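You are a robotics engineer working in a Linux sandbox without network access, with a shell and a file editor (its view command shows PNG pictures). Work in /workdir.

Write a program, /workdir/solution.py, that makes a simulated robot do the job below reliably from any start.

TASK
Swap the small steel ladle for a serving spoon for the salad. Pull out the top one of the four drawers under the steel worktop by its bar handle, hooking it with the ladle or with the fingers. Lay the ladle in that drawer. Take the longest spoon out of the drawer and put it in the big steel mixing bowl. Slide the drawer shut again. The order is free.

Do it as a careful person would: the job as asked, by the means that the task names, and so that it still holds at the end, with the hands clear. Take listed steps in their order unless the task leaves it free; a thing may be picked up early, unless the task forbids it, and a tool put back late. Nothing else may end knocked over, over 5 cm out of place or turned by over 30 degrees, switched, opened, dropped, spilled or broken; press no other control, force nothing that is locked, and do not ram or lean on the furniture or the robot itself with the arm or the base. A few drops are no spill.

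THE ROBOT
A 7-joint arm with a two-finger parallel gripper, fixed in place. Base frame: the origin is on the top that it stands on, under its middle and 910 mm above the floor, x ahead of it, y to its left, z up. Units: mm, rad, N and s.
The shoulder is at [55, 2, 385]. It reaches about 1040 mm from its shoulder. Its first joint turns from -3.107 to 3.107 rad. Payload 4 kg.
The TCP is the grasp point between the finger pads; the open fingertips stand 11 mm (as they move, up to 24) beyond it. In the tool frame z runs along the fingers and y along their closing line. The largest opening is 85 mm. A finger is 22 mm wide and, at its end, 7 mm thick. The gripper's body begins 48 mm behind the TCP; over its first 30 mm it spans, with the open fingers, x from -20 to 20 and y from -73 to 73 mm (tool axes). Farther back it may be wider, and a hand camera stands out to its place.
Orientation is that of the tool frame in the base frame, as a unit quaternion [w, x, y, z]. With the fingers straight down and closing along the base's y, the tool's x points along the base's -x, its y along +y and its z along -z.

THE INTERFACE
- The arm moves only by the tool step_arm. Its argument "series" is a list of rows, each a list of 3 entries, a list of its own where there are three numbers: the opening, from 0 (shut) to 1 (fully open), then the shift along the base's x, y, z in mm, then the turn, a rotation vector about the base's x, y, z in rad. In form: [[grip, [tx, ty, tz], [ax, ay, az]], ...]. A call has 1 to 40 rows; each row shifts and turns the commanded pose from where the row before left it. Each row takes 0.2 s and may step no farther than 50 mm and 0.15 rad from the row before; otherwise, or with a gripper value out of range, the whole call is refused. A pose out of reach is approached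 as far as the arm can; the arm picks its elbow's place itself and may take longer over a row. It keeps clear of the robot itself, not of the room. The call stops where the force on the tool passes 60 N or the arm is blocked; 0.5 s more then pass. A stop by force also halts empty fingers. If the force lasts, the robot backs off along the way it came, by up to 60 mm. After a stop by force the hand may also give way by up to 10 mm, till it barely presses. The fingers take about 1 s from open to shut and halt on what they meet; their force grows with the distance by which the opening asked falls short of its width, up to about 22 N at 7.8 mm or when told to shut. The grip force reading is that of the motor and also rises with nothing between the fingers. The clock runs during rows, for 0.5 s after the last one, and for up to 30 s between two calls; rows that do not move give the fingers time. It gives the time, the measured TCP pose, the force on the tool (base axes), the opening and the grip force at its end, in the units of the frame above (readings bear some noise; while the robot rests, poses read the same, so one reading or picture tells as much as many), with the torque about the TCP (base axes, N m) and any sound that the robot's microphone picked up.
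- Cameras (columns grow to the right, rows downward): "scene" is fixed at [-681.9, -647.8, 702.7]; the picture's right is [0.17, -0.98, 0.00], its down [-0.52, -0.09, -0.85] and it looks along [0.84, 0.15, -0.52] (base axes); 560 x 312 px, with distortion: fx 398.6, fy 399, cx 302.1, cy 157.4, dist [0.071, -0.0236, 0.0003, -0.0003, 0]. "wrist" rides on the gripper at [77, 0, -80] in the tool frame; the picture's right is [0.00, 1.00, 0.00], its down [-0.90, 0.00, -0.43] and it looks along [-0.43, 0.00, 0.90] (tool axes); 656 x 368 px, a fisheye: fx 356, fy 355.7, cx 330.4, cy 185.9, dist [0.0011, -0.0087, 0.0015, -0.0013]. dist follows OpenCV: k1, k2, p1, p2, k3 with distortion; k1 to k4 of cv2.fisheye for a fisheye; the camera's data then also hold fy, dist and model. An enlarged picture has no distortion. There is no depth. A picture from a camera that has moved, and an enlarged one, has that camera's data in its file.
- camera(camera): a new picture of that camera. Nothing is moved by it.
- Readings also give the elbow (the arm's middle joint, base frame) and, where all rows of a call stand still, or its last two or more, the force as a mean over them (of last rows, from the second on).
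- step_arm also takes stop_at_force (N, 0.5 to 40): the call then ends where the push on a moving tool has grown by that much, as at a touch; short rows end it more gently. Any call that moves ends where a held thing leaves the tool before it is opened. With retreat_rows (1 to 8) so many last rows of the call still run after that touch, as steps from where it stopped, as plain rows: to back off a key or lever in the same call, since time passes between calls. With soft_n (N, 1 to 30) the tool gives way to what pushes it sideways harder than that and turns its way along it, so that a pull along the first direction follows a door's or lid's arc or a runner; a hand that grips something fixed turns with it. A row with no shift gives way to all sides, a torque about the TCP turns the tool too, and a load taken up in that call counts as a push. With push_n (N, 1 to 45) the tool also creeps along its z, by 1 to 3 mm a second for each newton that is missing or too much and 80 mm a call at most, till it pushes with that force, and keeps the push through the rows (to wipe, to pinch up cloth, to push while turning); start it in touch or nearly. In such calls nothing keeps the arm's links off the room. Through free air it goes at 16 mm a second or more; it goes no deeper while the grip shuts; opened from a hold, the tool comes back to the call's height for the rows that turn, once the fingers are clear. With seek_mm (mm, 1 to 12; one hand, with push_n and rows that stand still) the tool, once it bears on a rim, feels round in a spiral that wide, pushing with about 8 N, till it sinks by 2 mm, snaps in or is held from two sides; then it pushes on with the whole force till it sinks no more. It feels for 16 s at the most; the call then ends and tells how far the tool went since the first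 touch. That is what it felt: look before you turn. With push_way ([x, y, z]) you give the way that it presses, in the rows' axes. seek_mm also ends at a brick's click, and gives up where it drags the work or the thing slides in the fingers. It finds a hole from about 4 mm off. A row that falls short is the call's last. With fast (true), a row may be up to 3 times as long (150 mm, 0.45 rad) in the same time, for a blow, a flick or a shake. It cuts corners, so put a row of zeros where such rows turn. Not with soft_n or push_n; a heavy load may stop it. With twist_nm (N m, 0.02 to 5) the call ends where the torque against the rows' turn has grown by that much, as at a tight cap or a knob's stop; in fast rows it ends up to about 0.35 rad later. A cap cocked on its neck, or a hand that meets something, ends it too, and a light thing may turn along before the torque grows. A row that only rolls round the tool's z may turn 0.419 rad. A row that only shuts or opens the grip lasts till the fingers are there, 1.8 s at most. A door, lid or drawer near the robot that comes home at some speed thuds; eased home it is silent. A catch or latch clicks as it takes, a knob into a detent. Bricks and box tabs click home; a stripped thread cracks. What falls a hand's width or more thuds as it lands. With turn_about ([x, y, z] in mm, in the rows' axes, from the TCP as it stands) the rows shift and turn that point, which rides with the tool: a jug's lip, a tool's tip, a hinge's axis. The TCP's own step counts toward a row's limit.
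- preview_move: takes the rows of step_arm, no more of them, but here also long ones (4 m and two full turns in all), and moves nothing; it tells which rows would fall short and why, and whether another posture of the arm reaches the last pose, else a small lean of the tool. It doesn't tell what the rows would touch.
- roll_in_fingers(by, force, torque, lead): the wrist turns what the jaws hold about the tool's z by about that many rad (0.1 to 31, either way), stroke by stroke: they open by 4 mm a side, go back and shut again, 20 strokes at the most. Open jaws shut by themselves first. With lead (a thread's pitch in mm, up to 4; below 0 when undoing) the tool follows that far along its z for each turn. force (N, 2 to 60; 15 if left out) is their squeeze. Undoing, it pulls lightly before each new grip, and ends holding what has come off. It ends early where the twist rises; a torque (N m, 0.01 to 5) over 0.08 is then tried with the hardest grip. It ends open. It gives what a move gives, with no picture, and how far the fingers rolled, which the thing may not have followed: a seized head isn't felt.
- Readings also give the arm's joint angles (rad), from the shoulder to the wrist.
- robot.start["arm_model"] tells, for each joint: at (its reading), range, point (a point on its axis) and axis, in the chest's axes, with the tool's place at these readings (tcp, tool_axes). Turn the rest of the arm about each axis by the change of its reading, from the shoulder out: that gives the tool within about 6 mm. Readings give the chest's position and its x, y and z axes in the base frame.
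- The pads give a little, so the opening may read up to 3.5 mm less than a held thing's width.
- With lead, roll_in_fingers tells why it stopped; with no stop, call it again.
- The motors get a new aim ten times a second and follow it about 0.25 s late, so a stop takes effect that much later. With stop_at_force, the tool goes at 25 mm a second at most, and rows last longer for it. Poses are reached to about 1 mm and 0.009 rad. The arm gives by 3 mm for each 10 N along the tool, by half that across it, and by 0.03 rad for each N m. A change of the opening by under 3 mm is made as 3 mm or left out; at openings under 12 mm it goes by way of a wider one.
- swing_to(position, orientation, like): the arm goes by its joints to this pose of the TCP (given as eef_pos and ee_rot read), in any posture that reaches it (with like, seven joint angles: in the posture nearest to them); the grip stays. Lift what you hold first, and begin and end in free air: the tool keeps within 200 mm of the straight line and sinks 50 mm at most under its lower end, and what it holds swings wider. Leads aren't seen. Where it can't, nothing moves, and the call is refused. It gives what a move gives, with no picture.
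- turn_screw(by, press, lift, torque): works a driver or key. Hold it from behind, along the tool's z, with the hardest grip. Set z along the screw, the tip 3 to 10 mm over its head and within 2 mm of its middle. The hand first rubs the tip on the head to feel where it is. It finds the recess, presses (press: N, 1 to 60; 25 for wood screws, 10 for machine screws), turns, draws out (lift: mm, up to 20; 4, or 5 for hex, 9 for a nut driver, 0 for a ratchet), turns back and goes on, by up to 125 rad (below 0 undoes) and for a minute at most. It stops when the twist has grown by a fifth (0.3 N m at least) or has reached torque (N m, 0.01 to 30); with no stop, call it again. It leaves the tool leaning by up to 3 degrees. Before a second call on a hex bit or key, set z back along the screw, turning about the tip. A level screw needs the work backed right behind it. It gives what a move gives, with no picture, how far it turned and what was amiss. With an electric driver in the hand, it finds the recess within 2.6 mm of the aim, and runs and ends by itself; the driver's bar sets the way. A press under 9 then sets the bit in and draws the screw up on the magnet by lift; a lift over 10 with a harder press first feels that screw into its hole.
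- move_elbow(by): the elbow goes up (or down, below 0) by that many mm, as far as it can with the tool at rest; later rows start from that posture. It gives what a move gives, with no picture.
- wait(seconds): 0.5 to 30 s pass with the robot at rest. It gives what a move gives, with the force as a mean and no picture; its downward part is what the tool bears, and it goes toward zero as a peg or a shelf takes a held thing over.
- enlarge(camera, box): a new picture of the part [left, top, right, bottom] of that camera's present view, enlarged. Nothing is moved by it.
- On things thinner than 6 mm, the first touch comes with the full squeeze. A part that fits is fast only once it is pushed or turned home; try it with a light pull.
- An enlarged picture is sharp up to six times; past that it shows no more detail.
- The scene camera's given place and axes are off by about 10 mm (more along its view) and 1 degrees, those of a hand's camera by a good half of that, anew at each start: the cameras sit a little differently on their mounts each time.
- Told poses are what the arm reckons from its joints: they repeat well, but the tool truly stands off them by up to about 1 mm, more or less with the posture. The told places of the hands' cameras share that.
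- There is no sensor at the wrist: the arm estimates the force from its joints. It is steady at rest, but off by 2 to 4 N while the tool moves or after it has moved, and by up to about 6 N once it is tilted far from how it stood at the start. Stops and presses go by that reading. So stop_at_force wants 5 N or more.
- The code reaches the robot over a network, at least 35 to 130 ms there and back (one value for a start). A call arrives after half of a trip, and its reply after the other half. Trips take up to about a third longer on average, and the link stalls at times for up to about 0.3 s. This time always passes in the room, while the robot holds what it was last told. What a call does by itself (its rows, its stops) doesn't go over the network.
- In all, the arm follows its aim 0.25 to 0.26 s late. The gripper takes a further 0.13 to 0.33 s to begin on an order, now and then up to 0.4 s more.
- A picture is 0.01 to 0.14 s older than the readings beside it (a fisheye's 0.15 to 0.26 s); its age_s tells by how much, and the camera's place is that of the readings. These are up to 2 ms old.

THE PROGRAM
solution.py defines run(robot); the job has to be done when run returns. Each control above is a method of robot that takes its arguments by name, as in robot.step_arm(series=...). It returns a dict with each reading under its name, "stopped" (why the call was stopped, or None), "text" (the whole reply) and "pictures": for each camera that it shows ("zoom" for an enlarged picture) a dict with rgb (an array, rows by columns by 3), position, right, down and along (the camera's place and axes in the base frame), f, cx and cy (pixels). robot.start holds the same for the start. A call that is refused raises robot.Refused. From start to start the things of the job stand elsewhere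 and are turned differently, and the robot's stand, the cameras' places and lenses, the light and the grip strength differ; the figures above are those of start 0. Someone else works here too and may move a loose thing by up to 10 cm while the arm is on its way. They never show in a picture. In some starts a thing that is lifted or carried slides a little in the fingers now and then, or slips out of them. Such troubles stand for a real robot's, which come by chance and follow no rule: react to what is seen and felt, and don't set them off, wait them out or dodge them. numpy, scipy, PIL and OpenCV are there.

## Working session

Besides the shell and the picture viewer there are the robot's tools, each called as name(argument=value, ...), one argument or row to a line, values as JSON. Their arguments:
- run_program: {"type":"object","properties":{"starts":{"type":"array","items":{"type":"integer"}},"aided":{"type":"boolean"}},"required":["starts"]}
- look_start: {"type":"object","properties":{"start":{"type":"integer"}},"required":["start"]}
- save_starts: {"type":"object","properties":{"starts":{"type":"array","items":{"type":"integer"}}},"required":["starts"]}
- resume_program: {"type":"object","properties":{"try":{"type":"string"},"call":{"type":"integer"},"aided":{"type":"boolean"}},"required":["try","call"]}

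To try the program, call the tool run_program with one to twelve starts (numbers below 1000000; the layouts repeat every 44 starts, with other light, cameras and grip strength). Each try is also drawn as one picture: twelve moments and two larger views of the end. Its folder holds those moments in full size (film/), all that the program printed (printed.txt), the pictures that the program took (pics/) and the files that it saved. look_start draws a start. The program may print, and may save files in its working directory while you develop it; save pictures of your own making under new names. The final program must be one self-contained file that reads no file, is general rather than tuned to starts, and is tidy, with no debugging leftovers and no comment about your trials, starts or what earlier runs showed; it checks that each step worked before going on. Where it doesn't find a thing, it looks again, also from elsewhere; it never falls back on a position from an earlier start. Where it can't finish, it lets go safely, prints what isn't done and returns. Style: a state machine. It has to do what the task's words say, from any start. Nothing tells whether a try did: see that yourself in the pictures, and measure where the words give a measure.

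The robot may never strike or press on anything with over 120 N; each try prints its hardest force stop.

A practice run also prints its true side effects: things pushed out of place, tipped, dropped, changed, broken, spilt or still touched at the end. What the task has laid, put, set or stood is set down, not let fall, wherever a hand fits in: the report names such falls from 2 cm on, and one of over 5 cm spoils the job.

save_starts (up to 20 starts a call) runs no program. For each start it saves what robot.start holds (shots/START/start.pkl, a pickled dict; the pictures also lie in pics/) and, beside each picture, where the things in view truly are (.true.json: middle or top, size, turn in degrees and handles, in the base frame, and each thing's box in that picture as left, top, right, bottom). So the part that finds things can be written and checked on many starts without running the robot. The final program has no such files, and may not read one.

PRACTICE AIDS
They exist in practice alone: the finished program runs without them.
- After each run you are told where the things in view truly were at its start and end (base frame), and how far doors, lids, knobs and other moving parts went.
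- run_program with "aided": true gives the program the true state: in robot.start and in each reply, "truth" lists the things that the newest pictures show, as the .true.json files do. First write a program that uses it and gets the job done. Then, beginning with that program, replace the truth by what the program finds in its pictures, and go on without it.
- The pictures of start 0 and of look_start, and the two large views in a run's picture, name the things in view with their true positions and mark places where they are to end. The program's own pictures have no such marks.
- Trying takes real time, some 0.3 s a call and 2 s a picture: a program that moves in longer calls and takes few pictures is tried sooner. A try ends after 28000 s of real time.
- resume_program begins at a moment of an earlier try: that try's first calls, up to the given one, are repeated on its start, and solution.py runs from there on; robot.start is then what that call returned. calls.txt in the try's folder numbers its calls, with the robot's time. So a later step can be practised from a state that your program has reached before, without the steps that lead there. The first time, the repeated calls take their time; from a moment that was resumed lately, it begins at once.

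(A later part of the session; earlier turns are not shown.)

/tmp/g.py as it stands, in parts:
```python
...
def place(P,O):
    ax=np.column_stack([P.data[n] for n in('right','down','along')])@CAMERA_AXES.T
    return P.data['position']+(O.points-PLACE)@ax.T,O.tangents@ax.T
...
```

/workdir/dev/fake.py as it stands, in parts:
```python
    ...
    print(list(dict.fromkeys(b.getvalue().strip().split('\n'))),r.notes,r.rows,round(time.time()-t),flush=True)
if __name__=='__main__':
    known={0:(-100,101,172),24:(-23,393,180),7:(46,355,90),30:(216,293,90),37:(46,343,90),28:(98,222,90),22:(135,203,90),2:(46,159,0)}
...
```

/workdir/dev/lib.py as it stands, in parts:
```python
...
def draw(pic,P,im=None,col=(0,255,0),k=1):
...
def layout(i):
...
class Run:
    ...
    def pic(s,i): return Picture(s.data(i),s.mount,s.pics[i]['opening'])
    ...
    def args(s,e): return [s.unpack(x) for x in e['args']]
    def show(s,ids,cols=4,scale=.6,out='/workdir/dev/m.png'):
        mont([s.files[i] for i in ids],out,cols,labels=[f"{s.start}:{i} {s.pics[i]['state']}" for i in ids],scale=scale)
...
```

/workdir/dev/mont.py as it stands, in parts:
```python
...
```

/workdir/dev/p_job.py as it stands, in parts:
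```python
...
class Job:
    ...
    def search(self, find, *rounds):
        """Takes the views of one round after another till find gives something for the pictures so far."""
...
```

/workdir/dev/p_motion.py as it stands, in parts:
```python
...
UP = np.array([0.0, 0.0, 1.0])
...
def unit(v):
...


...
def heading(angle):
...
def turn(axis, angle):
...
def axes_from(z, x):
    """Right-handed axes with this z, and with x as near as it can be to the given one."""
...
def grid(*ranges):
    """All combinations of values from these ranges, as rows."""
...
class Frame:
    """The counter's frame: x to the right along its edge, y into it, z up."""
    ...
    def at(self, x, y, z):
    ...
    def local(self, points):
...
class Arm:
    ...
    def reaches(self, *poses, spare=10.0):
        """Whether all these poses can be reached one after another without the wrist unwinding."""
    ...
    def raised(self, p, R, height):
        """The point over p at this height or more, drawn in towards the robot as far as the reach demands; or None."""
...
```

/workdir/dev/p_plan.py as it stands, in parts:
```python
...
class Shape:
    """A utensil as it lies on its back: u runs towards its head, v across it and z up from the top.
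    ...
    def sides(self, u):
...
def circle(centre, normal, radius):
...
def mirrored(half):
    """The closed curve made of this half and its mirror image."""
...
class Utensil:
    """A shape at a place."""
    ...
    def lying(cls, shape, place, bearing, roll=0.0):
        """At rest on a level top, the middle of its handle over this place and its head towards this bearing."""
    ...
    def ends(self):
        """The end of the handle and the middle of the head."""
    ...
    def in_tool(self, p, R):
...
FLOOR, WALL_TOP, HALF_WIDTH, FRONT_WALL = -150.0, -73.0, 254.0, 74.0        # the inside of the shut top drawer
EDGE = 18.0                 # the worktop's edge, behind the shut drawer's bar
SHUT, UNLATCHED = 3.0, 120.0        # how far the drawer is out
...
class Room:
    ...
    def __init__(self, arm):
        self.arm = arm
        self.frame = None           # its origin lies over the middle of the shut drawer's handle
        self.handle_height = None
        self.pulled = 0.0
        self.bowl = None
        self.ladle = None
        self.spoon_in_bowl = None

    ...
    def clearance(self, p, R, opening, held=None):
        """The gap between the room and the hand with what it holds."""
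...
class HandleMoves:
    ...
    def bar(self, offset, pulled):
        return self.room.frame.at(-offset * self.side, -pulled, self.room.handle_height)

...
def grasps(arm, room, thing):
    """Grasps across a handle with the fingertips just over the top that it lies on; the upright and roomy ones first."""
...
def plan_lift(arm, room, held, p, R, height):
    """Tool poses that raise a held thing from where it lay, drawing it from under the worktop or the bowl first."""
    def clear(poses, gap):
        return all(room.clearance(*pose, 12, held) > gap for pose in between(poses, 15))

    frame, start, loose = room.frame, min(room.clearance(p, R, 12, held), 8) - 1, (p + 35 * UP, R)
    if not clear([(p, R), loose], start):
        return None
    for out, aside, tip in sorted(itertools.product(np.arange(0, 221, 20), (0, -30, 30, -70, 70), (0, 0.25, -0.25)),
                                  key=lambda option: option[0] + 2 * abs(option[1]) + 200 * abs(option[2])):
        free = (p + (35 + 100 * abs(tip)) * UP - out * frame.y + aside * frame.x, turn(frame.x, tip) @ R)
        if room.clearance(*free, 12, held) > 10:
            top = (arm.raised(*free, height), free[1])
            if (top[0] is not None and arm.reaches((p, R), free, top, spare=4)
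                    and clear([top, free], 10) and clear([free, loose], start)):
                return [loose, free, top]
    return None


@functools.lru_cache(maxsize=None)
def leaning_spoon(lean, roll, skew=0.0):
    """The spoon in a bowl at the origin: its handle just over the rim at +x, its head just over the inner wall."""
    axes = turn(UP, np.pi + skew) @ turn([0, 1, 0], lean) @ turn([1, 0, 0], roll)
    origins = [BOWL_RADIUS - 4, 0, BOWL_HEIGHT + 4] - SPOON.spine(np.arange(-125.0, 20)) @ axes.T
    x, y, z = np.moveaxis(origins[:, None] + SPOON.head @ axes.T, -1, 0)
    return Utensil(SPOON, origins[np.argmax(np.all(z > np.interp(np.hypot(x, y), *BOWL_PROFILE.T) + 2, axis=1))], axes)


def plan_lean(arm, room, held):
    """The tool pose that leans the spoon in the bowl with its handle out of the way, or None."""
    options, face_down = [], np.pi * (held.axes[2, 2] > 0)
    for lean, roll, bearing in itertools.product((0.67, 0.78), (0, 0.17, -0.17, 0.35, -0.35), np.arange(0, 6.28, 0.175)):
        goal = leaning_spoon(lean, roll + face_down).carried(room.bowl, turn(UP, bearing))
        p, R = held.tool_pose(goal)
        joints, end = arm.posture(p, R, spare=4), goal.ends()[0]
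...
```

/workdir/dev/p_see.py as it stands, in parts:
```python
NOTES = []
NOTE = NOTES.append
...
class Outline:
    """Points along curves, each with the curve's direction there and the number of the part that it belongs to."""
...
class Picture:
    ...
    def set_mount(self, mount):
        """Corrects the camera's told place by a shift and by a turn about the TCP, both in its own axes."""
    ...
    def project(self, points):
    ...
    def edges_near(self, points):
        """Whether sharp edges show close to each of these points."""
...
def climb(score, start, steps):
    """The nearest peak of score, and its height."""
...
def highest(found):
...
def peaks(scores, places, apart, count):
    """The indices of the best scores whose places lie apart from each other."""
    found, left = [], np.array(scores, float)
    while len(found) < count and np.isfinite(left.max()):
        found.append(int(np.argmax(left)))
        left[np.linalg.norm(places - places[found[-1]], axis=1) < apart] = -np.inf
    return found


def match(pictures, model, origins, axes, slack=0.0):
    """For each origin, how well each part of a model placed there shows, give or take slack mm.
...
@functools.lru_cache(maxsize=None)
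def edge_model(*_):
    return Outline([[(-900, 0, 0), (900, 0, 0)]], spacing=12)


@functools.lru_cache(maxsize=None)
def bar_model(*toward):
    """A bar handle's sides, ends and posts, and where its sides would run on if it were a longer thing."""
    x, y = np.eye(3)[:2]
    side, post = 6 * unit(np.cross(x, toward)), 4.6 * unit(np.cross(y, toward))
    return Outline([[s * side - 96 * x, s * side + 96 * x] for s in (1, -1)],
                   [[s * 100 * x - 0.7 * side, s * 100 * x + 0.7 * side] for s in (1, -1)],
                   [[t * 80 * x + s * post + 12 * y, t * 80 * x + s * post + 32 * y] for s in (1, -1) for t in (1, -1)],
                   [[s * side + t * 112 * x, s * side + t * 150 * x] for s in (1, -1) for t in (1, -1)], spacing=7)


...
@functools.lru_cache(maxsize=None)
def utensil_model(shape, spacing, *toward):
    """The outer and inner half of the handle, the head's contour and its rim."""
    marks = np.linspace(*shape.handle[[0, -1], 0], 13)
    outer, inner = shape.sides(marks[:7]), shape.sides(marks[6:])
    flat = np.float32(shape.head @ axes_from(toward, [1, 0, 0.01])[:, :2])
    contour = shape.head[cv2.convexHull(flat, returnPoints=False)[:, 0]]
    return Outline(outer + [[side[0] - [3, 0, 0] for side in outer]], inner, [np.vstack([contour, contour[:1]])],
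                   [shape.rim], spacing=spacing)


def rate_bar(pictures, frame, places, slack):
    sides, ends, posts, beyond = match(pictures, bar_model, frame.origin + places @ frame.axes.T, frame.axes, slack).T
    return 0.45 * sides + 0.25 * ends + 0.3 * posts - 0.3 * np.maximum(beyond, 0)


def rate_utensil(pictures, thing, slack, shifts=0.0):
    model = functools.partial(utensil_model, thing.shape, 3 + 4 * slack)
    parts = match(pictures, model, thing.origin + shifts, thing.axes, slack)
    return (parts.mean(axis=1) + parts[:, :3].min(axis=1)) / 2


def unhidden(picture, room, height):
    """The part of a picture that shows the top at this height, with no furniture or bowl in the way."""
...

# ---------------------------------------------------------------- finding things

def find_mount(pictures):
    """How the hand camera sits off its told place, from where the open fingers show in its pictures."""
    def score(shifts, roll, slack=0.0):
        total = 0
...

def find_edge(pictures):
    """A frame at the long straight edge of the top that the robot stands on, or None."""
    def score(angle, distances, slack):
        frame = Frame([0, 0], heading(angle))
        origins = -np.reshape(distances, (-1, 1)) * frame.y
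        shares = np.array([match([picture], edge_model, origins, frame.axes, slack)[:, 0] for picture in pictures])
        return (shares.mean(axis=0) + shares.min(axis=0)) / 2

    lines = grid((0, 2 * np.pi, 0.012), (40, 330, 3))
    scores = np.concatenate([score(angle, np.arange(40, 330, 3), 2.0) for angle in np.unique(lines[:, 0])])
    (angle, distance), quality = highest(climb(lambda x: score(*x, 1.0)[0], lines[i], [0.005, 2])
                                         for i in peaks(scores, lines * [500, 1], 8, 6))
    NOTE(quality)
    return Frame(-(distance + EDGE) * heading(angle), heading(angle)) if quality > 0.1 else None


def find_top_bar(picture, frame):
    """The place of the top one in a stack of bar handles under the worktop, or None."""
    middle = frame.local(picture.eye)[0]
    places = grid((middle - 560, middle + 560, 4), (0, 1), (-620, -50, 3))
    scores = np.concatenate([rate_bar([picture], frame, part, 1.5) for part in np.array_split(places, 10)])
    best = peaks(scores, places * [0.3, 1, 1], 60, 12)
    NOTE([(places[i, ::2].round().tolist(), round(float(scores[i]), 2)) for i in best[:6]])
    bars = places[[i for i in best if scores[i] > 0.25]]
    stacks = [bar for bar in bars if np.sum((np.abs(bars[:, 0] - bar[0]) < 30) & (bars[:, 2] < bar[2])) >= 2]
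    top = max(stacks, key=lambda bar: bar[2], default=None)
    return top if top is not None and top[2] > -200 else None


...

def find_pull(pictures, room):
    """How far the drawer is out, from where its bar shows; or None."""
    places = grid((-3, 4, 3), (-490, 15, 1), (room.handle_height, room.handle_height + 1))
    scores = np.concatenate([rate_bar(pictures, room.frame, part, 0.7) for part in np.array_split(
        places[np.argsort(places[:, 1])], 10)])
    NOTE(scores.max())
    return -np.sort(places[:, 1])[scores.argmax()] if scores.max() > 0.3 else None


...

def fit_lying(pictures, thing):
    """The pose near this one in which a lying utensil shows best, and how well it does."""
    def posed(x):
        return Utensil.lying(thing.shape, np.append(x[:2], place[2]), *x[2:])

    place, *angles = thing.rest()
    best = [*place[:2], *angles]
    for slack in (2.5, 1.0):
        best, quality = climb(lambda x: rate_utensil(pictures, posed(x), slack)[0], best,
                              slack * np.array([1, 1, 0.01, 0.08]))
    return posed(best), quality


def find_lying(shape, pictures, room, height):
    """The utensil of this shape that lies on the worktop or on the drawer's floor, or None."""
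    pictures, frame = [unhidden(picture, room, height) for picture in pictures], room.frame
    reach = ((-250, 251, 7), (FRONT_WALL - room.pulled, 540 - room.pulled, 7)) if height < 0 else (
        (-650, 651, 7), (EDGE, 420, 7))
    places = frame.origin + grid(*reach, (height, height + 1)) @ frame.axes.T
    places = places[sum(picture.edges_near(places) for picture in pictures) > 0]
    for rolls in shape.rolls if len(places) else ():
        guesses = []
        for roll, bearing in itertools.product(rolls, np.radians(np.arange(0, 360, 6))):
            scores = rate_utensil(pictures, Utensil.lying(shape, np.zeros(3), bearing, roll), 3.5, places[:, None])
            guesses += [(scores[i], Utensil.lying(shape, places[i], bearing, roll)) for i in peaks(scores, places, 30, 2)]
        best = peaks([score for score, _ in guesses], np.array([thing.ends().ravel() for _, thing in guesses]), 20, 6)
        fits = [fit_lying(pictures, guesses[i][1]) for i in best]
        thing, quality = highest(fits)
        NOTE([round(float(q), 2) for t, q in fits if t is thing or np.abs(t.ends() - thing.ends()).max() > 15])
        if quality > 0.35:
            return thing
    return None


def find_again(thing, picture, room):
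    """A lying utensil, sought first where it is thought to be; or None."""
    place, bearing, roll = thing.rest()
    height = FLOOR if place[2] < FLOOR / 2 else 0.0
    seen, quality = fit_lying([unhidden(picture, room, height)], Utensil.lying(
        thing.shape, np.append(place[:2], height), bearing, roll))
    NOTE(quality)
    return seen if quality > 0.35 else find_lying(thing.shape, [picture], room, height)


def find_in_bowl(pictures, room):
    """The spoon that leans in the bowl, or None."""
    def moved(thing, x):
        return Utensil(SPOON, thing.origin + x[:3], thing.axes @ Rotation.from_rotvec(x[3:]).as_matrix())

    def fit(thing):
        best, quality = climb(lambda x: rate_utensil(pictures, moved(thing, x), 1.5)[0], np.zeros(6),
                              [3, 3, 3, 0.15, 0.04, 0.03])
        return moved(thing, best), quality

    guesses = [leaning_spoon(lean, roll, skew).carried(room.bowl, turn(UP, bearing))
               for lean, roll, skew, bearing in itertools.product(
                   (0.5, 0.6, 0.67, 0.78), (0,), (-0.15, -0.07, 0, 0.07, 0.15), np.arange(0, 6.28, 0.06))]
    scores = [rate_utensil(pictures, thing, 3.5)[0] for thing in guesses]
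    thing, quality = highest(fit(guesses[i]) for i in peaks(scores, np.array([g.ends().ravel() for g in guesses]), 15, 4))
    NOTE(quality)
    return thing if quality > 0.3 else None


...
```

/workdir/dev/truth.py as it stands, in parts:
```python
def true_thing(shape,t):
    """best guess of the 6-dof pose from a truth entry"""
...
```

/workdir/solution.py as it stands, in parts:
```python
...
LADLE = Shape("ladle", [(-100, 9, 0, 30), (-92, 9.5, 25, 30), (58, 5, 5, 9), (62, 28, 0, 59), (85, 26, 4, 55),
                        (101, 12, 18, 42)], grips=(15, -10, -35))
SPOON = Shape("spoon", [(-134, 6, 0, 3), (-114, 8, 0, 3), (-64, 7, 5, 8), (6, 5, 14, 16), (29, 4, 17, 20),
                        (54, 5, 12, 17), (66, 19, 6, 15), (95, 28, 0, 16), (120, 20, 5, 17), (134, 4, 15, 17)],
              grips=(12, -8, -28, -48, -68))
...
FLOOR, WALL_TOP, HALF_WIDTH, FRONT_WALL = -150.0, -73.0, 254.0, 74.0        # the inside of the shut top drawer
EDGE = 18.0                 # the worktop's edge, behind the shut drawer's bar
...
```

```bash
cd /workdir; cat > /tmp/a.py <<'E'
exec(open('/workdir/dev/lib.py').read())
arm,room=layout(22); F=room.frame
for X,Y,yaw in((135,203,90),(135,222,90)):
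    room.pulled=400; th=Utensil.lying(SPOON,F.at(X,Y-400,FLOOR),np.arctan2(F.x[1],F.x[0])+np.radians(yaw))
    G=list(itertools.islice(grasps(arm,room,th),150)); print(len(G))
    p,Rr=G[0]; held=th.in_tool(p,Rr); print(held.origin.round(),plan_lift(arm,room,held,p,Rr,170) is not None)
    for h in(0,10,20,35,60,100,150,200,250,300): print(h,round(room.clearance(p+h*UP,Rr,12,held),1),round(room.clearance(p+h*UP,Rr,12),1),arm.reaches((p+h*UP,Rr),spare=4),end=' | ')
    print(arm.raised(p,Rr,170),p)
E
python /tmp/a.py
```

```text
16
[28. 11. 28.] False
0 -3.0 25.8 True | 10 -3.0 35.8 True | 20 -3.0 45.8 True | 35 -3.0 60.8 True | 60 -3.0 85.8 True | 100 12.0 111.4 True | 150 44.7 137.2 True | 200 93.8 173.8 True | 250 141.3 205.5 True | 300 182.8 235.0 True | [823.43394725 346.43513573 170.        ] [ 823.43394725  346.43513573 -121.062319  ]
21
[28. 10. 28.] True
0 16.0 28.6 True | 10 16.0 38.6 True | 20 16.0 48.6 True | 35 16.0 63.6 True | 60 16.0 88.6 True | 100 28.0 110.6 True | 150 53.0 136.1 True | 200 90.1 166.7 True | 250 130.2 189.2 True | 300 174.3 220.8 True | [810.7761161  360.64736228 170.        ] [ 810.7761161   360.64736228 -121.07146384]
```

```bash
cd /workdir; cat > /tmp/edit.py <<'E'
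import re
def sub(path,old,new,count=1):
    s=open(path).read(); assert s.count(old)>=1,(path,old[:60]); open(path,'w').write(s.replace(old,new) if count==0 else s.replace(old,new,count))
def repl_def(path,name,new,indent=''):
    """replace a top-level def/class (or a method with indent) by new text"""
    s=open(path).read()
    m=re.search(rf'^({indent}@[^\n]*\n)*{indent}(def|class) {name}\b.*?(?=^\n{{{2 if not indent else 1},}}{indent}\S|^\n\n\S|\Z)',s,re.S|re.M); assert m,name
    new=new.strip('\n')+'\n' if new.strip() else ''
    rest=s[m.end():]
    if not new: rest=rest.lstrip('\n')
    open(path,'w').write(s[:m.start()]+new+rest)
S,P,J,M=(f'/workdir/dev/p_{n}.py' for n in('see','plan','job','motion'))
E
cp /tmp/edit.py dev/edit.py
cat > /tmp/a.py <<'E'
exec(open('/workdir/dev/edit.py').read())
repl_def(S,'edge_model','''
@functools.lru_cache(maxsize=None)
def edge_model(*_):
    """The bright line on the worktop's rounded edge."""
    return Outline([[(-900, EDGE + 2.4, 0), (900, EDGE + 2.4, 0)]], spacing=12)
''')
repl_def(S,'bar_model','''
@functools.lru_cache(maxsize=None)
def bar_model(*toward):
    """The streaks along a bar handle and its posts, and the places beside and beyond it where none should be."""
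    x, y = np.eye(3)[:2]
    across_bar, across_post = unit(np.cross(x, toward)), unit(np.cross(y, toward))

    def along_bar(offsets, start, end):
        return [[offset * across_bar + side * u * x for u in (start, end)] for offset in offsets for side in (1, -1)]

    return Outline(along_bar((-6, -3, 0, 3, 6), 0, 98),
                   [[side * 80 * x + offset * across_post + v * y for v in (9, 38)]
                    for offset in (-4, 0, 4) for side in (1, -1)],
                   along_bar((-10, 10), 0, 98), along_bar((-4, 0, 4), 106, 140), spacing=8)
''')
repl_def(S,'utensil_model','''
@functools.lru_cache(maxsize=None)
def utensil_model(shape, spacing, *toward):
    """The outer and inner half of the handle, the head's contour and rim, and where a longer thing would run on."""
    marks = np.linspace(*shape.handle[[0, -1], 0], 13)
    outer, inner = shape.sides(marks[:7]), shape.sides(marks[6:])
    flat = np.float32(shape.head @ axes_from(toward, [1, 0, 0.01])[:, :2])
    contour = shape.head[cv2.convexHull(flat, returnPoints=False)[:, 0]]
    return Outline(outer + [[side[0] - [3, 0, 0] for side in outer]], inner, [np.vstack([contour, contour[:1]])],
                   [shape.rim], [[side[0] + u * unit(side[0] - side[-1]) for u in (18, 45)] for side in outer],
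                   spacing=spacing)
''')
repl_def(S,'rate_bar','''
def rate_bar(pictures, frame, places, slack):
    bar, posts, beside, beyond = match(pictures, bar_model, frame.origin + places @ frame.axes.T, frame.axes, slack).T
    return 0.6 * bar + 0.4 * posts - 0.25 * np.maximum(beside, 0) - 0.3 * np.maximum(beyond, 0)
''')
repl_def(S,'rate_utensil','''
def rate_utensil(picture, thing, slack, shifts=0.0):
    model = functools.partial(utensil_model, thing.shape, 3 + 4 * slack)
    parts = match([picture], model, thing.origin + shifts, thing.axes, slack)
    return (parts[:, :4].mean(axis=1) + parts[:, :3].min(axis=1)) / 2 - 0.3 * np.maximum(parts[:, 4], 0)
''')
repl_def(S,'find_edge','''
def rate_edge(pictures, frame, offsets, slack):
    origins = frame.origin + np.reshape(offsets, (-1, 1)) * frame.y
    return np.array([match([picture], edge_model, origins, frame.axes, slack)[:, 0] for picture in pictures])


def find_edge(pictures):
    """A frame at the long straight edge of the top that the robot stands on, or None."""
    def score(angle, offsets, slack):
        shares = rate_edge(pictures, Frame([0, 0], heading(angle)), offsets, slack)
        return (shares.mean(axis=0) + shares.min(axis=0)) / 2

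    lines = grid((0, 2 * np.pi, 0.012), (-350, -60, 3))
    scores = np.concatenate([score(angle, np.unique(lines[:, 1]), 2.0) for angle in np.unique(lines[:, 0])])
    (angle, offset), quality = highest(climb(lambda x: score(*x, 1.0)[0], lines[i], [0.005, 2])
                                       for i in peaks(scores, lines * [500, 1], 8, 6))
    NOTE(quality)
    return Frame(offset * heading(angle), heading(angle)) if quality > 0.1 else None


def fit_edge(pictures, frame, mount):
    """The frame, and the mount with its roll, that bring the worktop's edge into line in pictures taken all along it."""
    def varied(angle, offset, roll):
        return Frame(frame.at(0, offset, 0), turn(UP, angle) @ frame.y), mount + [0, 0, 0, 0, 0, roll]

    def score(x):
        turned, rolled = varied(*x)
        for picture in pictures:
            picture.set_mount(rolled)
        return rate_edge(pictures, turned, 0.0, slack).mean()

    best = np.zeros(3)
    for slack in (3.0, 1.5, 0.7):
        best, _ = climb(score, best, slack * np.array([0.002, 1, 0.003]))
    return varied(*best)
''')
repl_def(S,'find_top_bar','''
def find_drawers(picture, frame):
    """How far along the counter the stack of four drawers is, from their bar handles; or None."""
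    middle = frame.local(picture.eye)[0]
    places = grid((middle - 560, middle + 560, 2), (-10, 11, 2), (BAR_HEIGHT, BAR_HEIGHT + 1))
    scores = np.concatenate([np.mean([rate_bar([picture], frame, part - below * DRAWER_PITCH * UP, 1.0)
                                      for below in range(4)], axis=0) for part in np.array_split(places, 10)])
    NOTE([round(float(scores[i]),2) for i in peaks(scores,places,30,3)])
    return places[scores.argmax(), 0] if scores.max() > 0.2 else None
''')
repl_def(S,'fit_bar','')
repl_def(S,'find_pull','''
def find_bar(picture, frame):
    """How far the top drawer's bar is off the frame's origin along the counter, and how far it is out; or None."""
    places = grid((-490, 15, 1), (-12, 13, 1.5), (BAR_HEIGHT, BAR_HEIGHT + 1))[:, [1, 0, 2]]
    scores = np.concatenate([rate_bar([picture], frame, part, 0.7) for part in np.array_split(places, 20)])
    NOTE([round(float(scores[i]),2) for i in peaks(scores,places,30,3)])
    return places[scores.argmax(), :2] * [1, -1] if scores.max() > 0.25 else None
''')
repl_def(S,'fit_lying','''
def fit_lying(picture, thing):
    """The pose near this one in which a lying utensil shows best, and how well it does."""
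    def posed(x):
        return Utensil.lying(thing.shape, np.append(x[:2], place[2]), *x[2:])

    place, *angles = thing.rest()
    best = [*place[:2], *angles]
    for slack in (2.5, 1.0):
        best, quality = climb(lambda x: rate_utensil(picture, posed(x), slack)[0], best,
                              slack * np.array([1, 1, 0.01, 0.08]))
    return posed(best), quality


def scan_for(shape, rolls, picture, places):
    """The best fits in a picture of a utensil that lies over one of these places."""
    places, guesses = places[picture.edges_near(places)], []
    for roll, bearing in itertools.product(rolls if len(places) else (), np.radians(np.arange(0, 360, 6))):
        scores = rate_utensil(picture, Utensil.lying(shape, np.zeros(3), bearing, roll), 3.5, places[:, None])
        guesses += [(scores[i], Utensil.lying(shape, places[i], bearing, roll)) for i in peaks(scores, places, 30, 2)]
    best = peaks([score for score, _ in guesses], np.array([thing.ends().ravel() for _, thing in guesses]), 20, 5)
    return [fit_lying(picture, guesses[i][1]) for i in best]
''')
repl_def(S,'find_lying','''
def find_lying(shape, pictures, room, height):
    """The utensil of this shape that lies on the worktop or on the drawer's floor, or None."""
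    pictures, frame, fits = [unhidden(picture, room, height) for picture in pictures], room.frame, [(None, 0.0)]
    reach = ((-250, 251, 7), (FRONT_WALL - room.pulled, 540 - room.pulled, 7)) if height < 0 else (
        (-650, 651, 7), (EDGE, 420, 7))
    places = frame.origin + grid(*reach, (height, height + 1)) @ frame.axes.T
    for rolls in shape.rolls:
        fits += [fit for picture in pictures for fit in scan_for(shape, rolls, picture, places)]
        thing, quality = highest(fits)
        NOTE([round(float(quality),2),round(float(max([q for t, q in fits if t is None or np.abs(t.origin - thing.origin).max() > 50])),2)])
        if quality > SURE:
            break
    return thing if quality > LIKELY else None
''')
sub(S,'fit_lying([unhidden(picture, room, height)], Utensil','fit_lying(unhidden(picture, room, height), Utensil')
sub(S,'return seen if quality > 0.35 else find_lying','return seen if quality > SURE else find_lying')
sub(S,'while len(found) < count and np.isfinite(left.max()):','while len(found) < count and np.isfinite(left.max(initial=-np.inf)):')
sub(S,'# ---------------------------------------------------------------- finding things\n','# ---------------------------------------------------------------- finding things\n\nLIKELY, SURE = 0.45, 0.55           # how well a utensil has to show\n\n')
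sub(S,'''    def fit(thing):
        best, quality = climb(lambda x: rate_utensil(pictures, moved''','''    def fit(thing):
        best, quality = climb(lambda x: rate_utensil(picture, moved''')
sub(S,'def find_in_bowl(pictures, room)','def find_in_bowl(picture, room)')
sub(S,'scores = [rate_utensil(pictures, thing, 3.5)[0] for thing in guesses]','scores = [rate_utensil(picture, thing, 3.5)[0] for thing in guesses]')
sub(P,"EDGE = 18.0 ","BAR_HEIGHT, DRAWER_PITCH = -113.0, 144.0\nEDGE = 18.0 ")
sub(P,"        self.handle_height = None\n","")
sub(P,"self.room.handle_height","BAR_HEIGHT")
sub(P,"itertools.product(np.arange(0, 221, 20), (0, -30","itertools.product(np.arange(-20, 221, 20), (0, -30")
sub(P,"key=lambda option: option[0] + 2","key=lambda option: abs(option[0]) + 2")
E
python /tmp/a.py; cat > /tmp/a.py <<'E'
exec(open('/workdir/dev/lib.py').read())
for r in open('dev/R8').read().split():
    R=Run(r); P=R.args(R.finds[0])[0]; R.mount=R.finds[2]['mount']; Q=R.args(R.finds[2])[0]
    f=find_edge(P); NOTES.clear(); t=time.time(); x=find_drawers(R.args(R.finds[1])[0],f); print(R.start,round(x-f.local(R.F.origin)[0],1),NOTES,round(time.time()-t,1),end=' || ')
    f,R.mount=fit_edge(P+Q,Frame(f.at(x,0,0),f.y),R.mount); done=set(); print(R.F.local(f.origin).round(1),end=' ')
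    for e in R.finds:
        if e['name'] in('fit_bar','find_pull'):
            x=e['args'][0][1][0]; p=R.pic(x[1]); pull=0 if e['name']=='fit_bar' else e['T']['top drawer']['now']; NOTES.clear()
            b=find_bar(p,f); print(int(pull),None if b is None else (R.F.local(f.at(b[0],-b[1],0))[:2]+[0,pull]).round().astype(int),NOTES[0][:2],end='; ')
    print()
E
timeout 550 python /tmp/a.py
```

```text
45 -0.3 [[0.34, 0.16, 0.14]] 0.9 || [-0.3  0.5  0. ] 0 [ 0 -1] [0.55, 0.15]; 116 [-2  2] [0.6, 0.08]; 448 [-1  1] [0.62, 0.22]; 448 [-1  3] [0.58, 0.21]; 0 [0 1] [0.55, 0.18]; 
46 -0.7 [[0.37, 0.15, 0.14]] 0.9 || [-0.7 -0.   0. ] 0 [-1  1] [0.63, 0.19]; 116 [-1  1] [0.62, 0.13]; 447 [-1  0] [0.63, 0.13]; 447 [-2 -2] [0.64, 0.17]; 0 [-1  0] [0.64, 0.19]; 
66 -0.9 [[0.33, 0.13, 0.11]] 0.8 || [-0.9  1.9  0. ] 0 [-2  2] [0.58, 0.16]; 118 [-2 -2] [0.6, 0.15]; 393 [-2  2] [0.57, 0.16]; 393 [-2  2] [0.58, 0.1]; 0 [-2  2] [0.56, 0.15]; 
44 -0.4 [[0.39, 0.18, 0.14]] 0.8 || [-0.4 -1.8  0. ] 0 [-2 -2] [0.6, 0.17]; 117 [-1 -1] [0.65, 0.1]; 402 [-3 -1] [0.64, 0.15]; 402 [-3 -3] [0.6, 0.12]; 0 [-2  3] [0.62, 0.14]; 
68 -1.3 [[0.41, 0.17, 0.15]] 0.8 || [-1.3 -0.6  0. ] 0 [-1 -1] [0.58, 0.19]; 117 [-1 -4] [0.62, 0.22]; 401 [-2  2] [0.55, 0.14]; 401 [-2  2] [0.55, 0.14]; 0 [-1  2] [0.64, 0.17]; 
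72 0.1 [[0.33, 0.13, 0.1]] 0.9 || [0.1 0.3 0. ] 0 [ 0 -2] [0.62, 0.13]; 117 [0 1] [0.65, 0.26]; 447 [-2 -1] [0.61, 0.25]; 447 [0 0] [0.57, 0.24]; 0 [0 1] [0.62, 0.14]; 
74 -2.3 [[0.4, 0.17, 0.13]] 0.7 || [-2.3 -1.2  0. ] 0 [-1 -1] [0.7, 0.19]; 116 [-2  2] [0.7, 0.12]; 447 [-2  0] [0.59, 0.16]; 447 [-2  3] [0.67, 0.25]; 0 [-1 -1] [0.69, 0.18]; 
87 -3.8 [[0.41, 0.13, 0.13]] 0.8 || [-3.8  0.3  0. ] 0 [-4  4] [0.67, 0.15]; 116 [-4  3] [0.66, 0.08]; 449 [-3  2] [0.63, 0.15]; 449 [-3  2] [0.65, 0.17]; 0 [-4  4] [0.68, 0.16]; 
```

```bash
cd /workdir; cat > /tmp/a.py <<'E'
exec(open('/workdir/dev/edit.py').read())
repl_def(S,'find_bar','''
def find_pull(picture, frame):
    """How far the top drawer is out, from where its bar shows; or None."""
    places = grid((-490, 15, 1), (-8, 9, 2), (BAR_HEIGHT, BAR_HEIGHT + 1))[:, [1, 0, 2]]
    scores = np.concatenate([rate_bar([picture], frame, part, 0.7) for part in np.array_split(places, 20)])
    NOTE([round(float(scores[i]),2) for i in peaks(scores,places,30,2)])
    return -places[scores.argmax(), 1] if scores.max() > 0.38 else None
''')
sub(S,"return places[scores.argmax(), 0] if scores.max() > 0.2 else None","return places[scores.argmax(), 0] if scores.max() > 0.23 else None")
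E
python /tmp/a.py; (timeout 560 python dev/ev.py find_again 6 $(cat dev/R8) > /tmp/b.txt 2>&1 &); timeout 560 python dev/ev.py find_lying 6 $(cat dev/R8) | cut -d' ' -f1,2,4-; cut -d' ' -f1-3,4- /tmp/b.txt
```

```text
45 3 ladle 2 [[-2, 0, 0], [-2, -1, 0]] [[0.66, 0.32]] 3.0s
45 7 spoon 2 [[-1, -2, 0], [-1, -4, 0]] [[0.65, 0.27]] 2.3s
45 29 ladle 1 [[1, 1, 0], [1, 0, 0]] [[0.61, 0.34]] 1.4s
46 3 ladle 2 [[0, 1, 0], [0, 1, 0]] [[0.62, 0.32]] 2.8s
46 7 spoon 2 [[-2, -2, 0], [-2, 1, 0]] [[0.68, 0.34]] 2.8s
46 13 ladle 1 [[-1, 0, 0], [-1, 1, 0]] [[0.69, 0.28]] 1.4s
66 3 ladle 2 [[1, 2, 0], [1, 1, 0]] [[0.66, 0.35]] 2.6s
66 7 spoon 2 [[0, 4, 0], [0, 1, 0]] [[0.73, 0.23]] 2.4s
66 13 ladle 1 [[1, 2, 0], [1, 1, 0]] [[0.72, 0.21]] 1.3s
44 3 ladle 2 [[3, 2, 0], [3, 2, 0]] [[0.6, 0.37]] 3.1s
44 7 spoon 2 [[0, -9, 2], [0, 4, -1]] [[0.68, 0.29]] 2.4s
44 8 spoon 3 [[0, -9, 2], [0, 4, -1]] [[0.68, 0.3]] 3.8s
44 9 spoon 5 [[0, -9, 2], [0, 4, -1]] [[0.68, 0.55]] 6.3s
44 10 spoon 2 FALSE [[0.5, 0.36], [0.5, 0.36]] 6.1s
44 11 spoon 3 FALSE [[0.59, 0.57]] 5.6s
68 3 ladle 2 [[1, 2, 0], [1, 0, 0]] [[0.59, 0.41]] 2.8s
68 7 spoon 2 [[-4, -2, 0], [-4, 3, 0]] [[0.68, 0.27]] 2.3s
68 13 ladle 1 [[0, 2, 0], [0, 1, 0]] [[0.46, 0.33], [0.65, 0.45]] 3.3s
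68 16 ladle 1 [[-1, -6, -7], [-2, 3, 2]] [[0.55, 0.23]] 1.3s
68 17 ladle 3 [[-1, -6, -7], [-2, 3, 2]] [[0.55, 0.49]] 4.0s
68 18 ladle 4 [[-1, -6, -7], [-2, 3, 2]] [[0.55, 0.49]] 6.0s
72 3 ladle 2 [[0, -3, 0], [0, 0, 0]] [[0.7, 0.35]] 2.8s
72 7 spoon 2 [[-1, 1, 0], [-1, -1, 0]] [[0.79, 0.33]] 2.2s
72 13 ladle 1 [[0, -2, 0], [0, 0, 0]] [[0.74, 0.33]] 1.4s
72 16 ladle 1 [[1, -2, 1], [1, -1, 0]] [[0.66, 0.33]] 1.4s
72 17 ladle 3 [[1, -2, 1], [1, -1, 0]] [[0.66, 0.38]] 4.6s
72 18 ladle 4 [[1, -2, 1], [1, -1, 0]] [[0.66, 0.38]] 5.7s
74 3 ladle 2 [[0, 1, 0], [0, -1, 0]] [[0.63, 0.33]] 2.7s
74 7 spoon 2 [[-1, -1, 2], [-1, -1, 0]] [[0.71, 0.29]] 2.2s
74 13 ladle 1 [[0, 0, 0], [0, 0, 0]] [[0.71, 0.39]] 1.4s
87 3 ladle 2 [[1, -3, 0], [1, 0, 0]] [[0.65, 0.34]] 3.8s
87 7 spoon 2 [[4, 4, 1], [4, 3, 0]] [[0.63, 0.28]] 2.2s
87 13 ladle 1 [[1, 1, 0], [1, 0, 0]] [[0.65, 0.3]] 1.6s
87 16 ladle 1 ok- [[0.3, 0.28], [0.35, 0.3], [0.41, 0.35]] 7.8s
87 17 ladle 3 FALSE [[0.47, 0.36], [0.47, 0.36], [0.47, 0.41]] 31.6s
87 18 ladle 4 FALSE [[0.47, 0.36], [0.47, 0.46], [0.47, 0.46]] 37.0s
45 30 take_ladle [[1, 0, 0], [1, 0, 0]] [0.63] 0.4s
45 31 lay_ladle [[0, 0, 1], [0, 0, 0]] [0.62] 0.4s
46 8 take_spoon [[1, 1, 0], [1, 1, 0]] [0.81] 0.4s
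46 14 take_ladle [[1, 1, 0], [1, 1, 0]] [0.71] 0.3s
46 15 lay_ladle [[1, 2, 0], [1, 1, 0]] [0.79] 0.4s
66 8 take_spoon [[3, 1, 0], [3, 0, 0]] [0.75] 0.4s
66 14 take_ladle [[3, 3, 0], [3, 0, 0]] [0.71] 0.3s
66 15 lay_ladle [[0, 0, 0], [0, 0, 0]] [0.58] 0.4s
44 55 take_ladle [[3, 2, 0], [3, 2, 0]] [0.7] 0.3s
44 56 lay_ladle [[0, 2, -3], [0, 1, -1]] [0.77] 0.4s
68 8 take_spoon [[2, -4, 0], [2, 4, 0]] [0.74] 0.4s
68 14 take_ladle MISSED [0.52, [0.43, 0.32], [0.43, 0.35], [0.43, 0.37]] 6.3s
72 8 take_spoon [[2, 5, 1], [2, -3, 0]] [0.76] 0.4s
72 14 take_ladle [[2, -1, 0], [2, 3, 0]] [0.81] 0.3s
74 8 take_spoon [[1, -1, 1], [1, -1, 0]] [0.82] 0.5s
74 14 take_ladle [[-3, 0, 0], [-3, 0, 0]] [0.57] 0.3s
74 15 lay_ladle [[-2, -1, 0], [-2, 0, 0]] [0.51, [0.5, 0.24], [0.5, 0.25], [0.5, 0.33]] 3.6s
87 8 take_spoon [[3, 2, 0], [3, 2, 0]] [0.7] 0.4s
87 14 take_ladle [[2, -1, 0], [2, -1, 0]] [0.7] 0.3s
87 21 take_ladle [[2, -2, 0], [2, -1, 0]] [0.68] 0.4s
```

```bash
cd /workdir; cat > /tmp/a.py <<'E'
exec(open('/workdir/dev/lib.py').read())
def crop(p,th,lab,size=150,k=2.6):
    u,v=p.project(th.at(th.shape.points)); c=int((u.min()+u.max())/2),int((v.min()+v.max())/2); h=int(max(np.ptp(u),np.ptp(v))/2*1.25); k=470/(2*h)
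    o=utensil_model(th.shape,4,*np.round(unit(p.eye-th.origin)@th.axes,1))
    im=draw(p,th.at(o.points),k=k); im=cv2.copyMakeBorder(im,500,500,500,500,0); x,y=int(c[0]*k)+500,int(c[1]*k)+500
    im=im[y-235:y+235,x-235:x+235].copy(); cv2.putText(im,lab,(5,20),0,.6,(0,0,255),2); return im
if __name__=='__main__':
  ims=[]
  for r,k in (('020_start44',10),('020_start44',11),('020_start68',13),('020_start68',14),('020_start74',15),('020_start74',14),('020_start87',17),('020_start68',16)):
    R=Run(r); e=R.finds[k]; A=R.args(e)
    if e['name']=='find_again': th,q=fit_lying(unhidden(A[1],A[2],A[0].rest()[0][2]),A[0]); p=A[1]
    else:
        th=find_lying(*A); q,p=max(((rate_utensil(unhidden(p,A[2],A[3]),th,1.)[0],p) for p in A[1]),key=lambda x:x[0])
    ims.append(crop(p,th,f'{R.start}:{k} q{q:.2f} roll{th.rest()[2]:.2f}'))
    print(match([p],functools.partial(utensil_model,th.shape,7),th.origin,th.axes,1.).round(2))
  cv2.imwrite('/workdir/dev/m.png',np.vstack([np.hstack(ims[:4]),np.hstack(ims[4:])]))
E
timeout 500 python /tmp/a.py; sed -n '2,6p' /tmp/a.py >> dev/lib.py
```

```text
[[0.81 0.42 0.42 0.71 0.  ]]
[[0.64 0.55 0.54 0.85 0.  ]]
[[0.77 0.94 0.61 0.61 0.09]]
[[ 0.84  0.98  0.37  0.46 -0.  ]]
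[[0.88 0.97 0.36 0.5  0.03]]
[[ 0.86  0.88  0.44  0.6  -0.13]]
[[ 0.5   0.53  0.41  0.21 -0.02]]
[[0.54 0.82 0.55 0.43 0.03]]
```

View /workdir/dev/m.png

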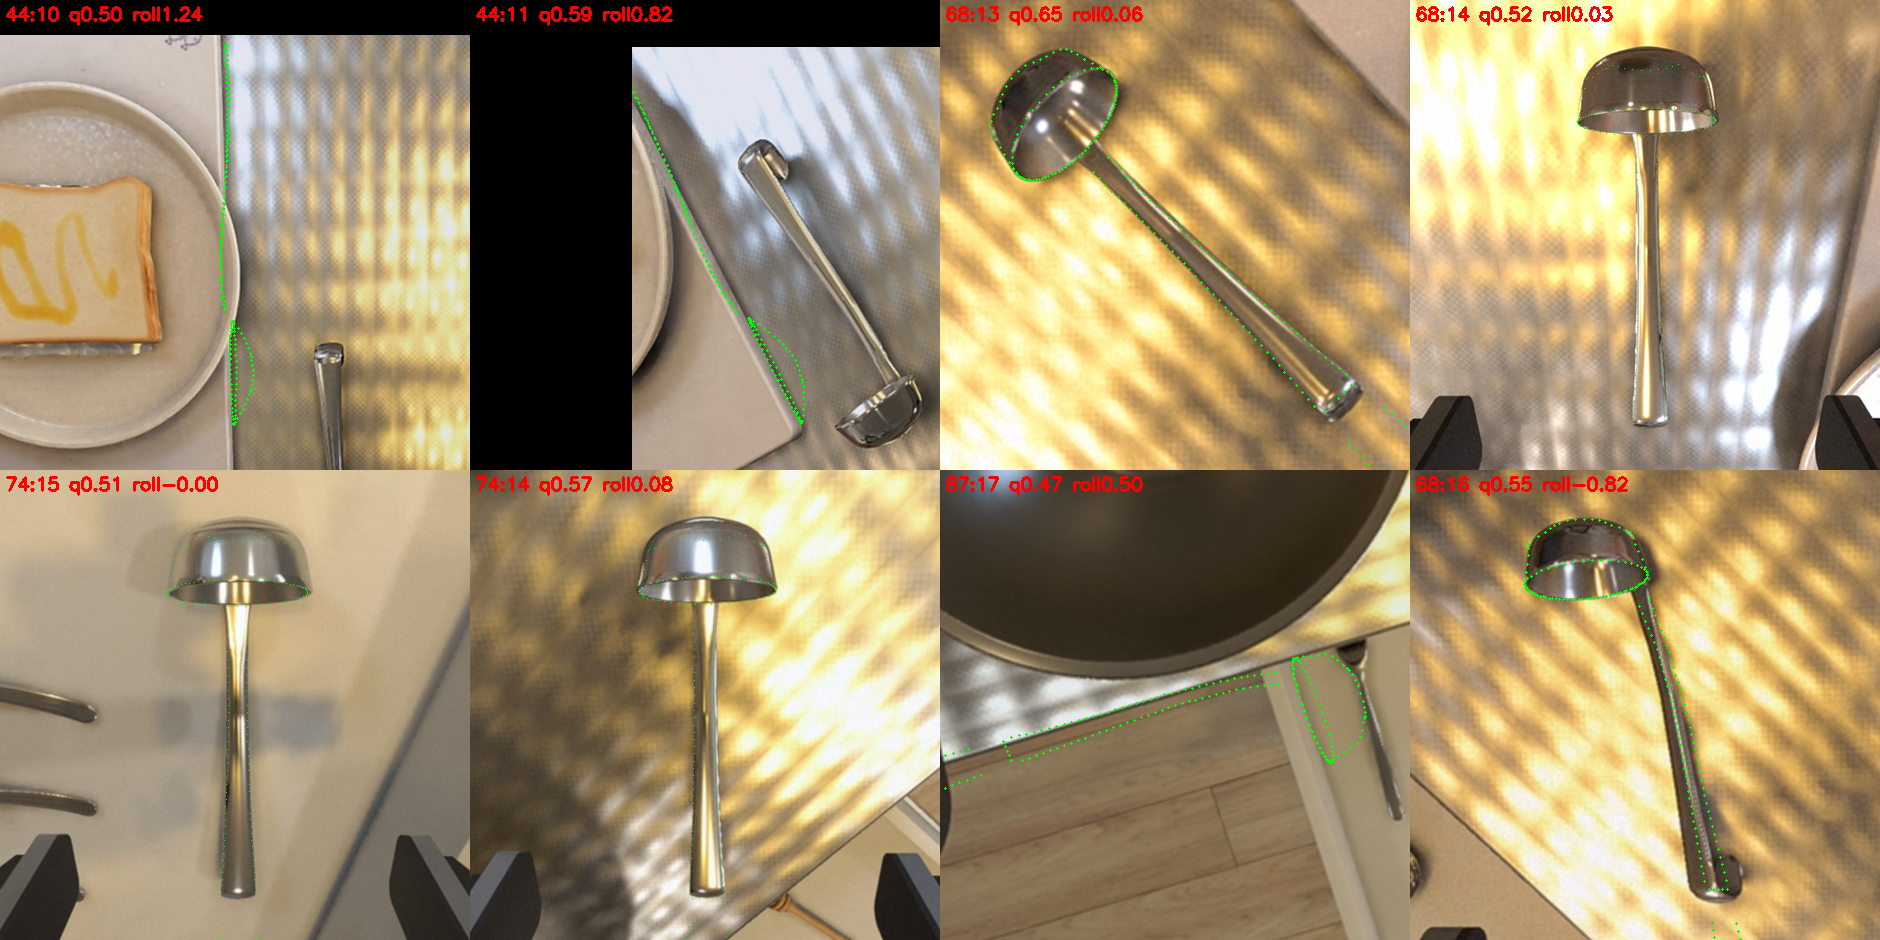

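```bash
cd /workdir; cat > /tmp/a.py <<'E'
exec(open('/workdir/dev/lib.py').read())
D=[]
for r in open('dev/R8').read().split():
    R=Run(r); R.mount=R.finds[2]['mount']; done=set(); n=0
    for e in R.finds:
        if e['name'] not in('find_again','find_lying') or 'T' not in e: continue
        a=e['args'][0]
        if a[1]!='ladle': continue
        th=true_thing(LADLE,e['T']['sauce ladle'])
        if th is None or abs(th.rest()[2])>.2: continue
        for x in ([e['args'][1]] if e['name']=='find_again' else e['args'][1][1][:1]):
            if x[1] in done or n>=4: continue
            done.add(x[1]); p=R.pic(x[1]); f,q=fit_lying(p,th)
            if q>.45 and np.abs(f.ends()-th.ends()).max()<8: D.append([p,f]); n+=1
print(len(D))
def shape(x):
    n=[-np.cos(x[3]),0,np.sin(x[3])]
    return Shape('ladle',LADLE.handle,mirrored([(-100,9,13),(-91,8,0)]),circle([x[0],0,x[1]],n,x[2]),[-n[0],0,-n[2]],((0,1),(x[4],x[5]),(x[6],x[7]),(x[8],x[9])),LADLE.grips,LADLE.rolls)
def score(x):
    s=shape(x); utensil_model.cache_clear()
    return np.mean([match([p],functools.partial(utensil_model,s,3),f.origin,f.axes,.7)[0,2:4].mean() for p,f in D])
x=np.array([73.5,29.5,28.4,.284,17,.88,24,.72,28,.3]); print(score(x))
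for it in range(3):
    x,q=climb(score,x,[1,1,.5,.03,2,.03,1.5,.05,1.5,.1]); print(x.round(3),q,flush=True); s=shape(x)
    Q=[]
    for d in D:
        f,q=fit_lying(d[0],Utensil(s,d[1].origin,d[1].axes)); d[1]=f; Q.append(q)
    print(np.sort(Q).round(2))
ims=[crop(p,f,'') for p,f in D[1::3][:8]]
cv2.imwrite('/workdir/dev/m.png',np.vstack([np.hstack(ims[:4]),np.hstack(ims[4:])]))
E
timeout 570 python /tmp/a.py
```

```text
23
0.5821681
[73.44  29.405 28.608  0.268 17.1    0.895 23.18   0.716 29.579  0.26 ] 0.6161807775497437
[0.49 0.56 0.6  0.61 0.63 0.64 0.64 0.64 0.66 0.66 0.68 0.69 0.69 0.71
 0.71 0.71 0.72 0.72 0.73 0.74 0.76 0.8  0.81]
[73.4   29.546 28.592  0.268 16.723  0.902 23.095  0.728 29.815  0.266] 0.6258271932601929
[0.49 0.56 0.61 0.61 0.63 0.63 0.64 0.64 0.66 0.66 0.67 0.69 0.69 0.71
 0.72 0.72 0.72 0.73 0.73 0.74 0.77 0.81 0.82]
[73.352 29.543 28.596  0.267 15.656  0.911 22.996  0.744 29.816  0.273] 0.6275072693824768
[0.48 0.57 0.6  0.61 0.63 0.63 0.64 0.64 0.66 0.66 0.67 0.69 0.7  0.71
 0.72 0.72 0.72 0.73 0.73 0.74 0.77 0.8  0.81]
```

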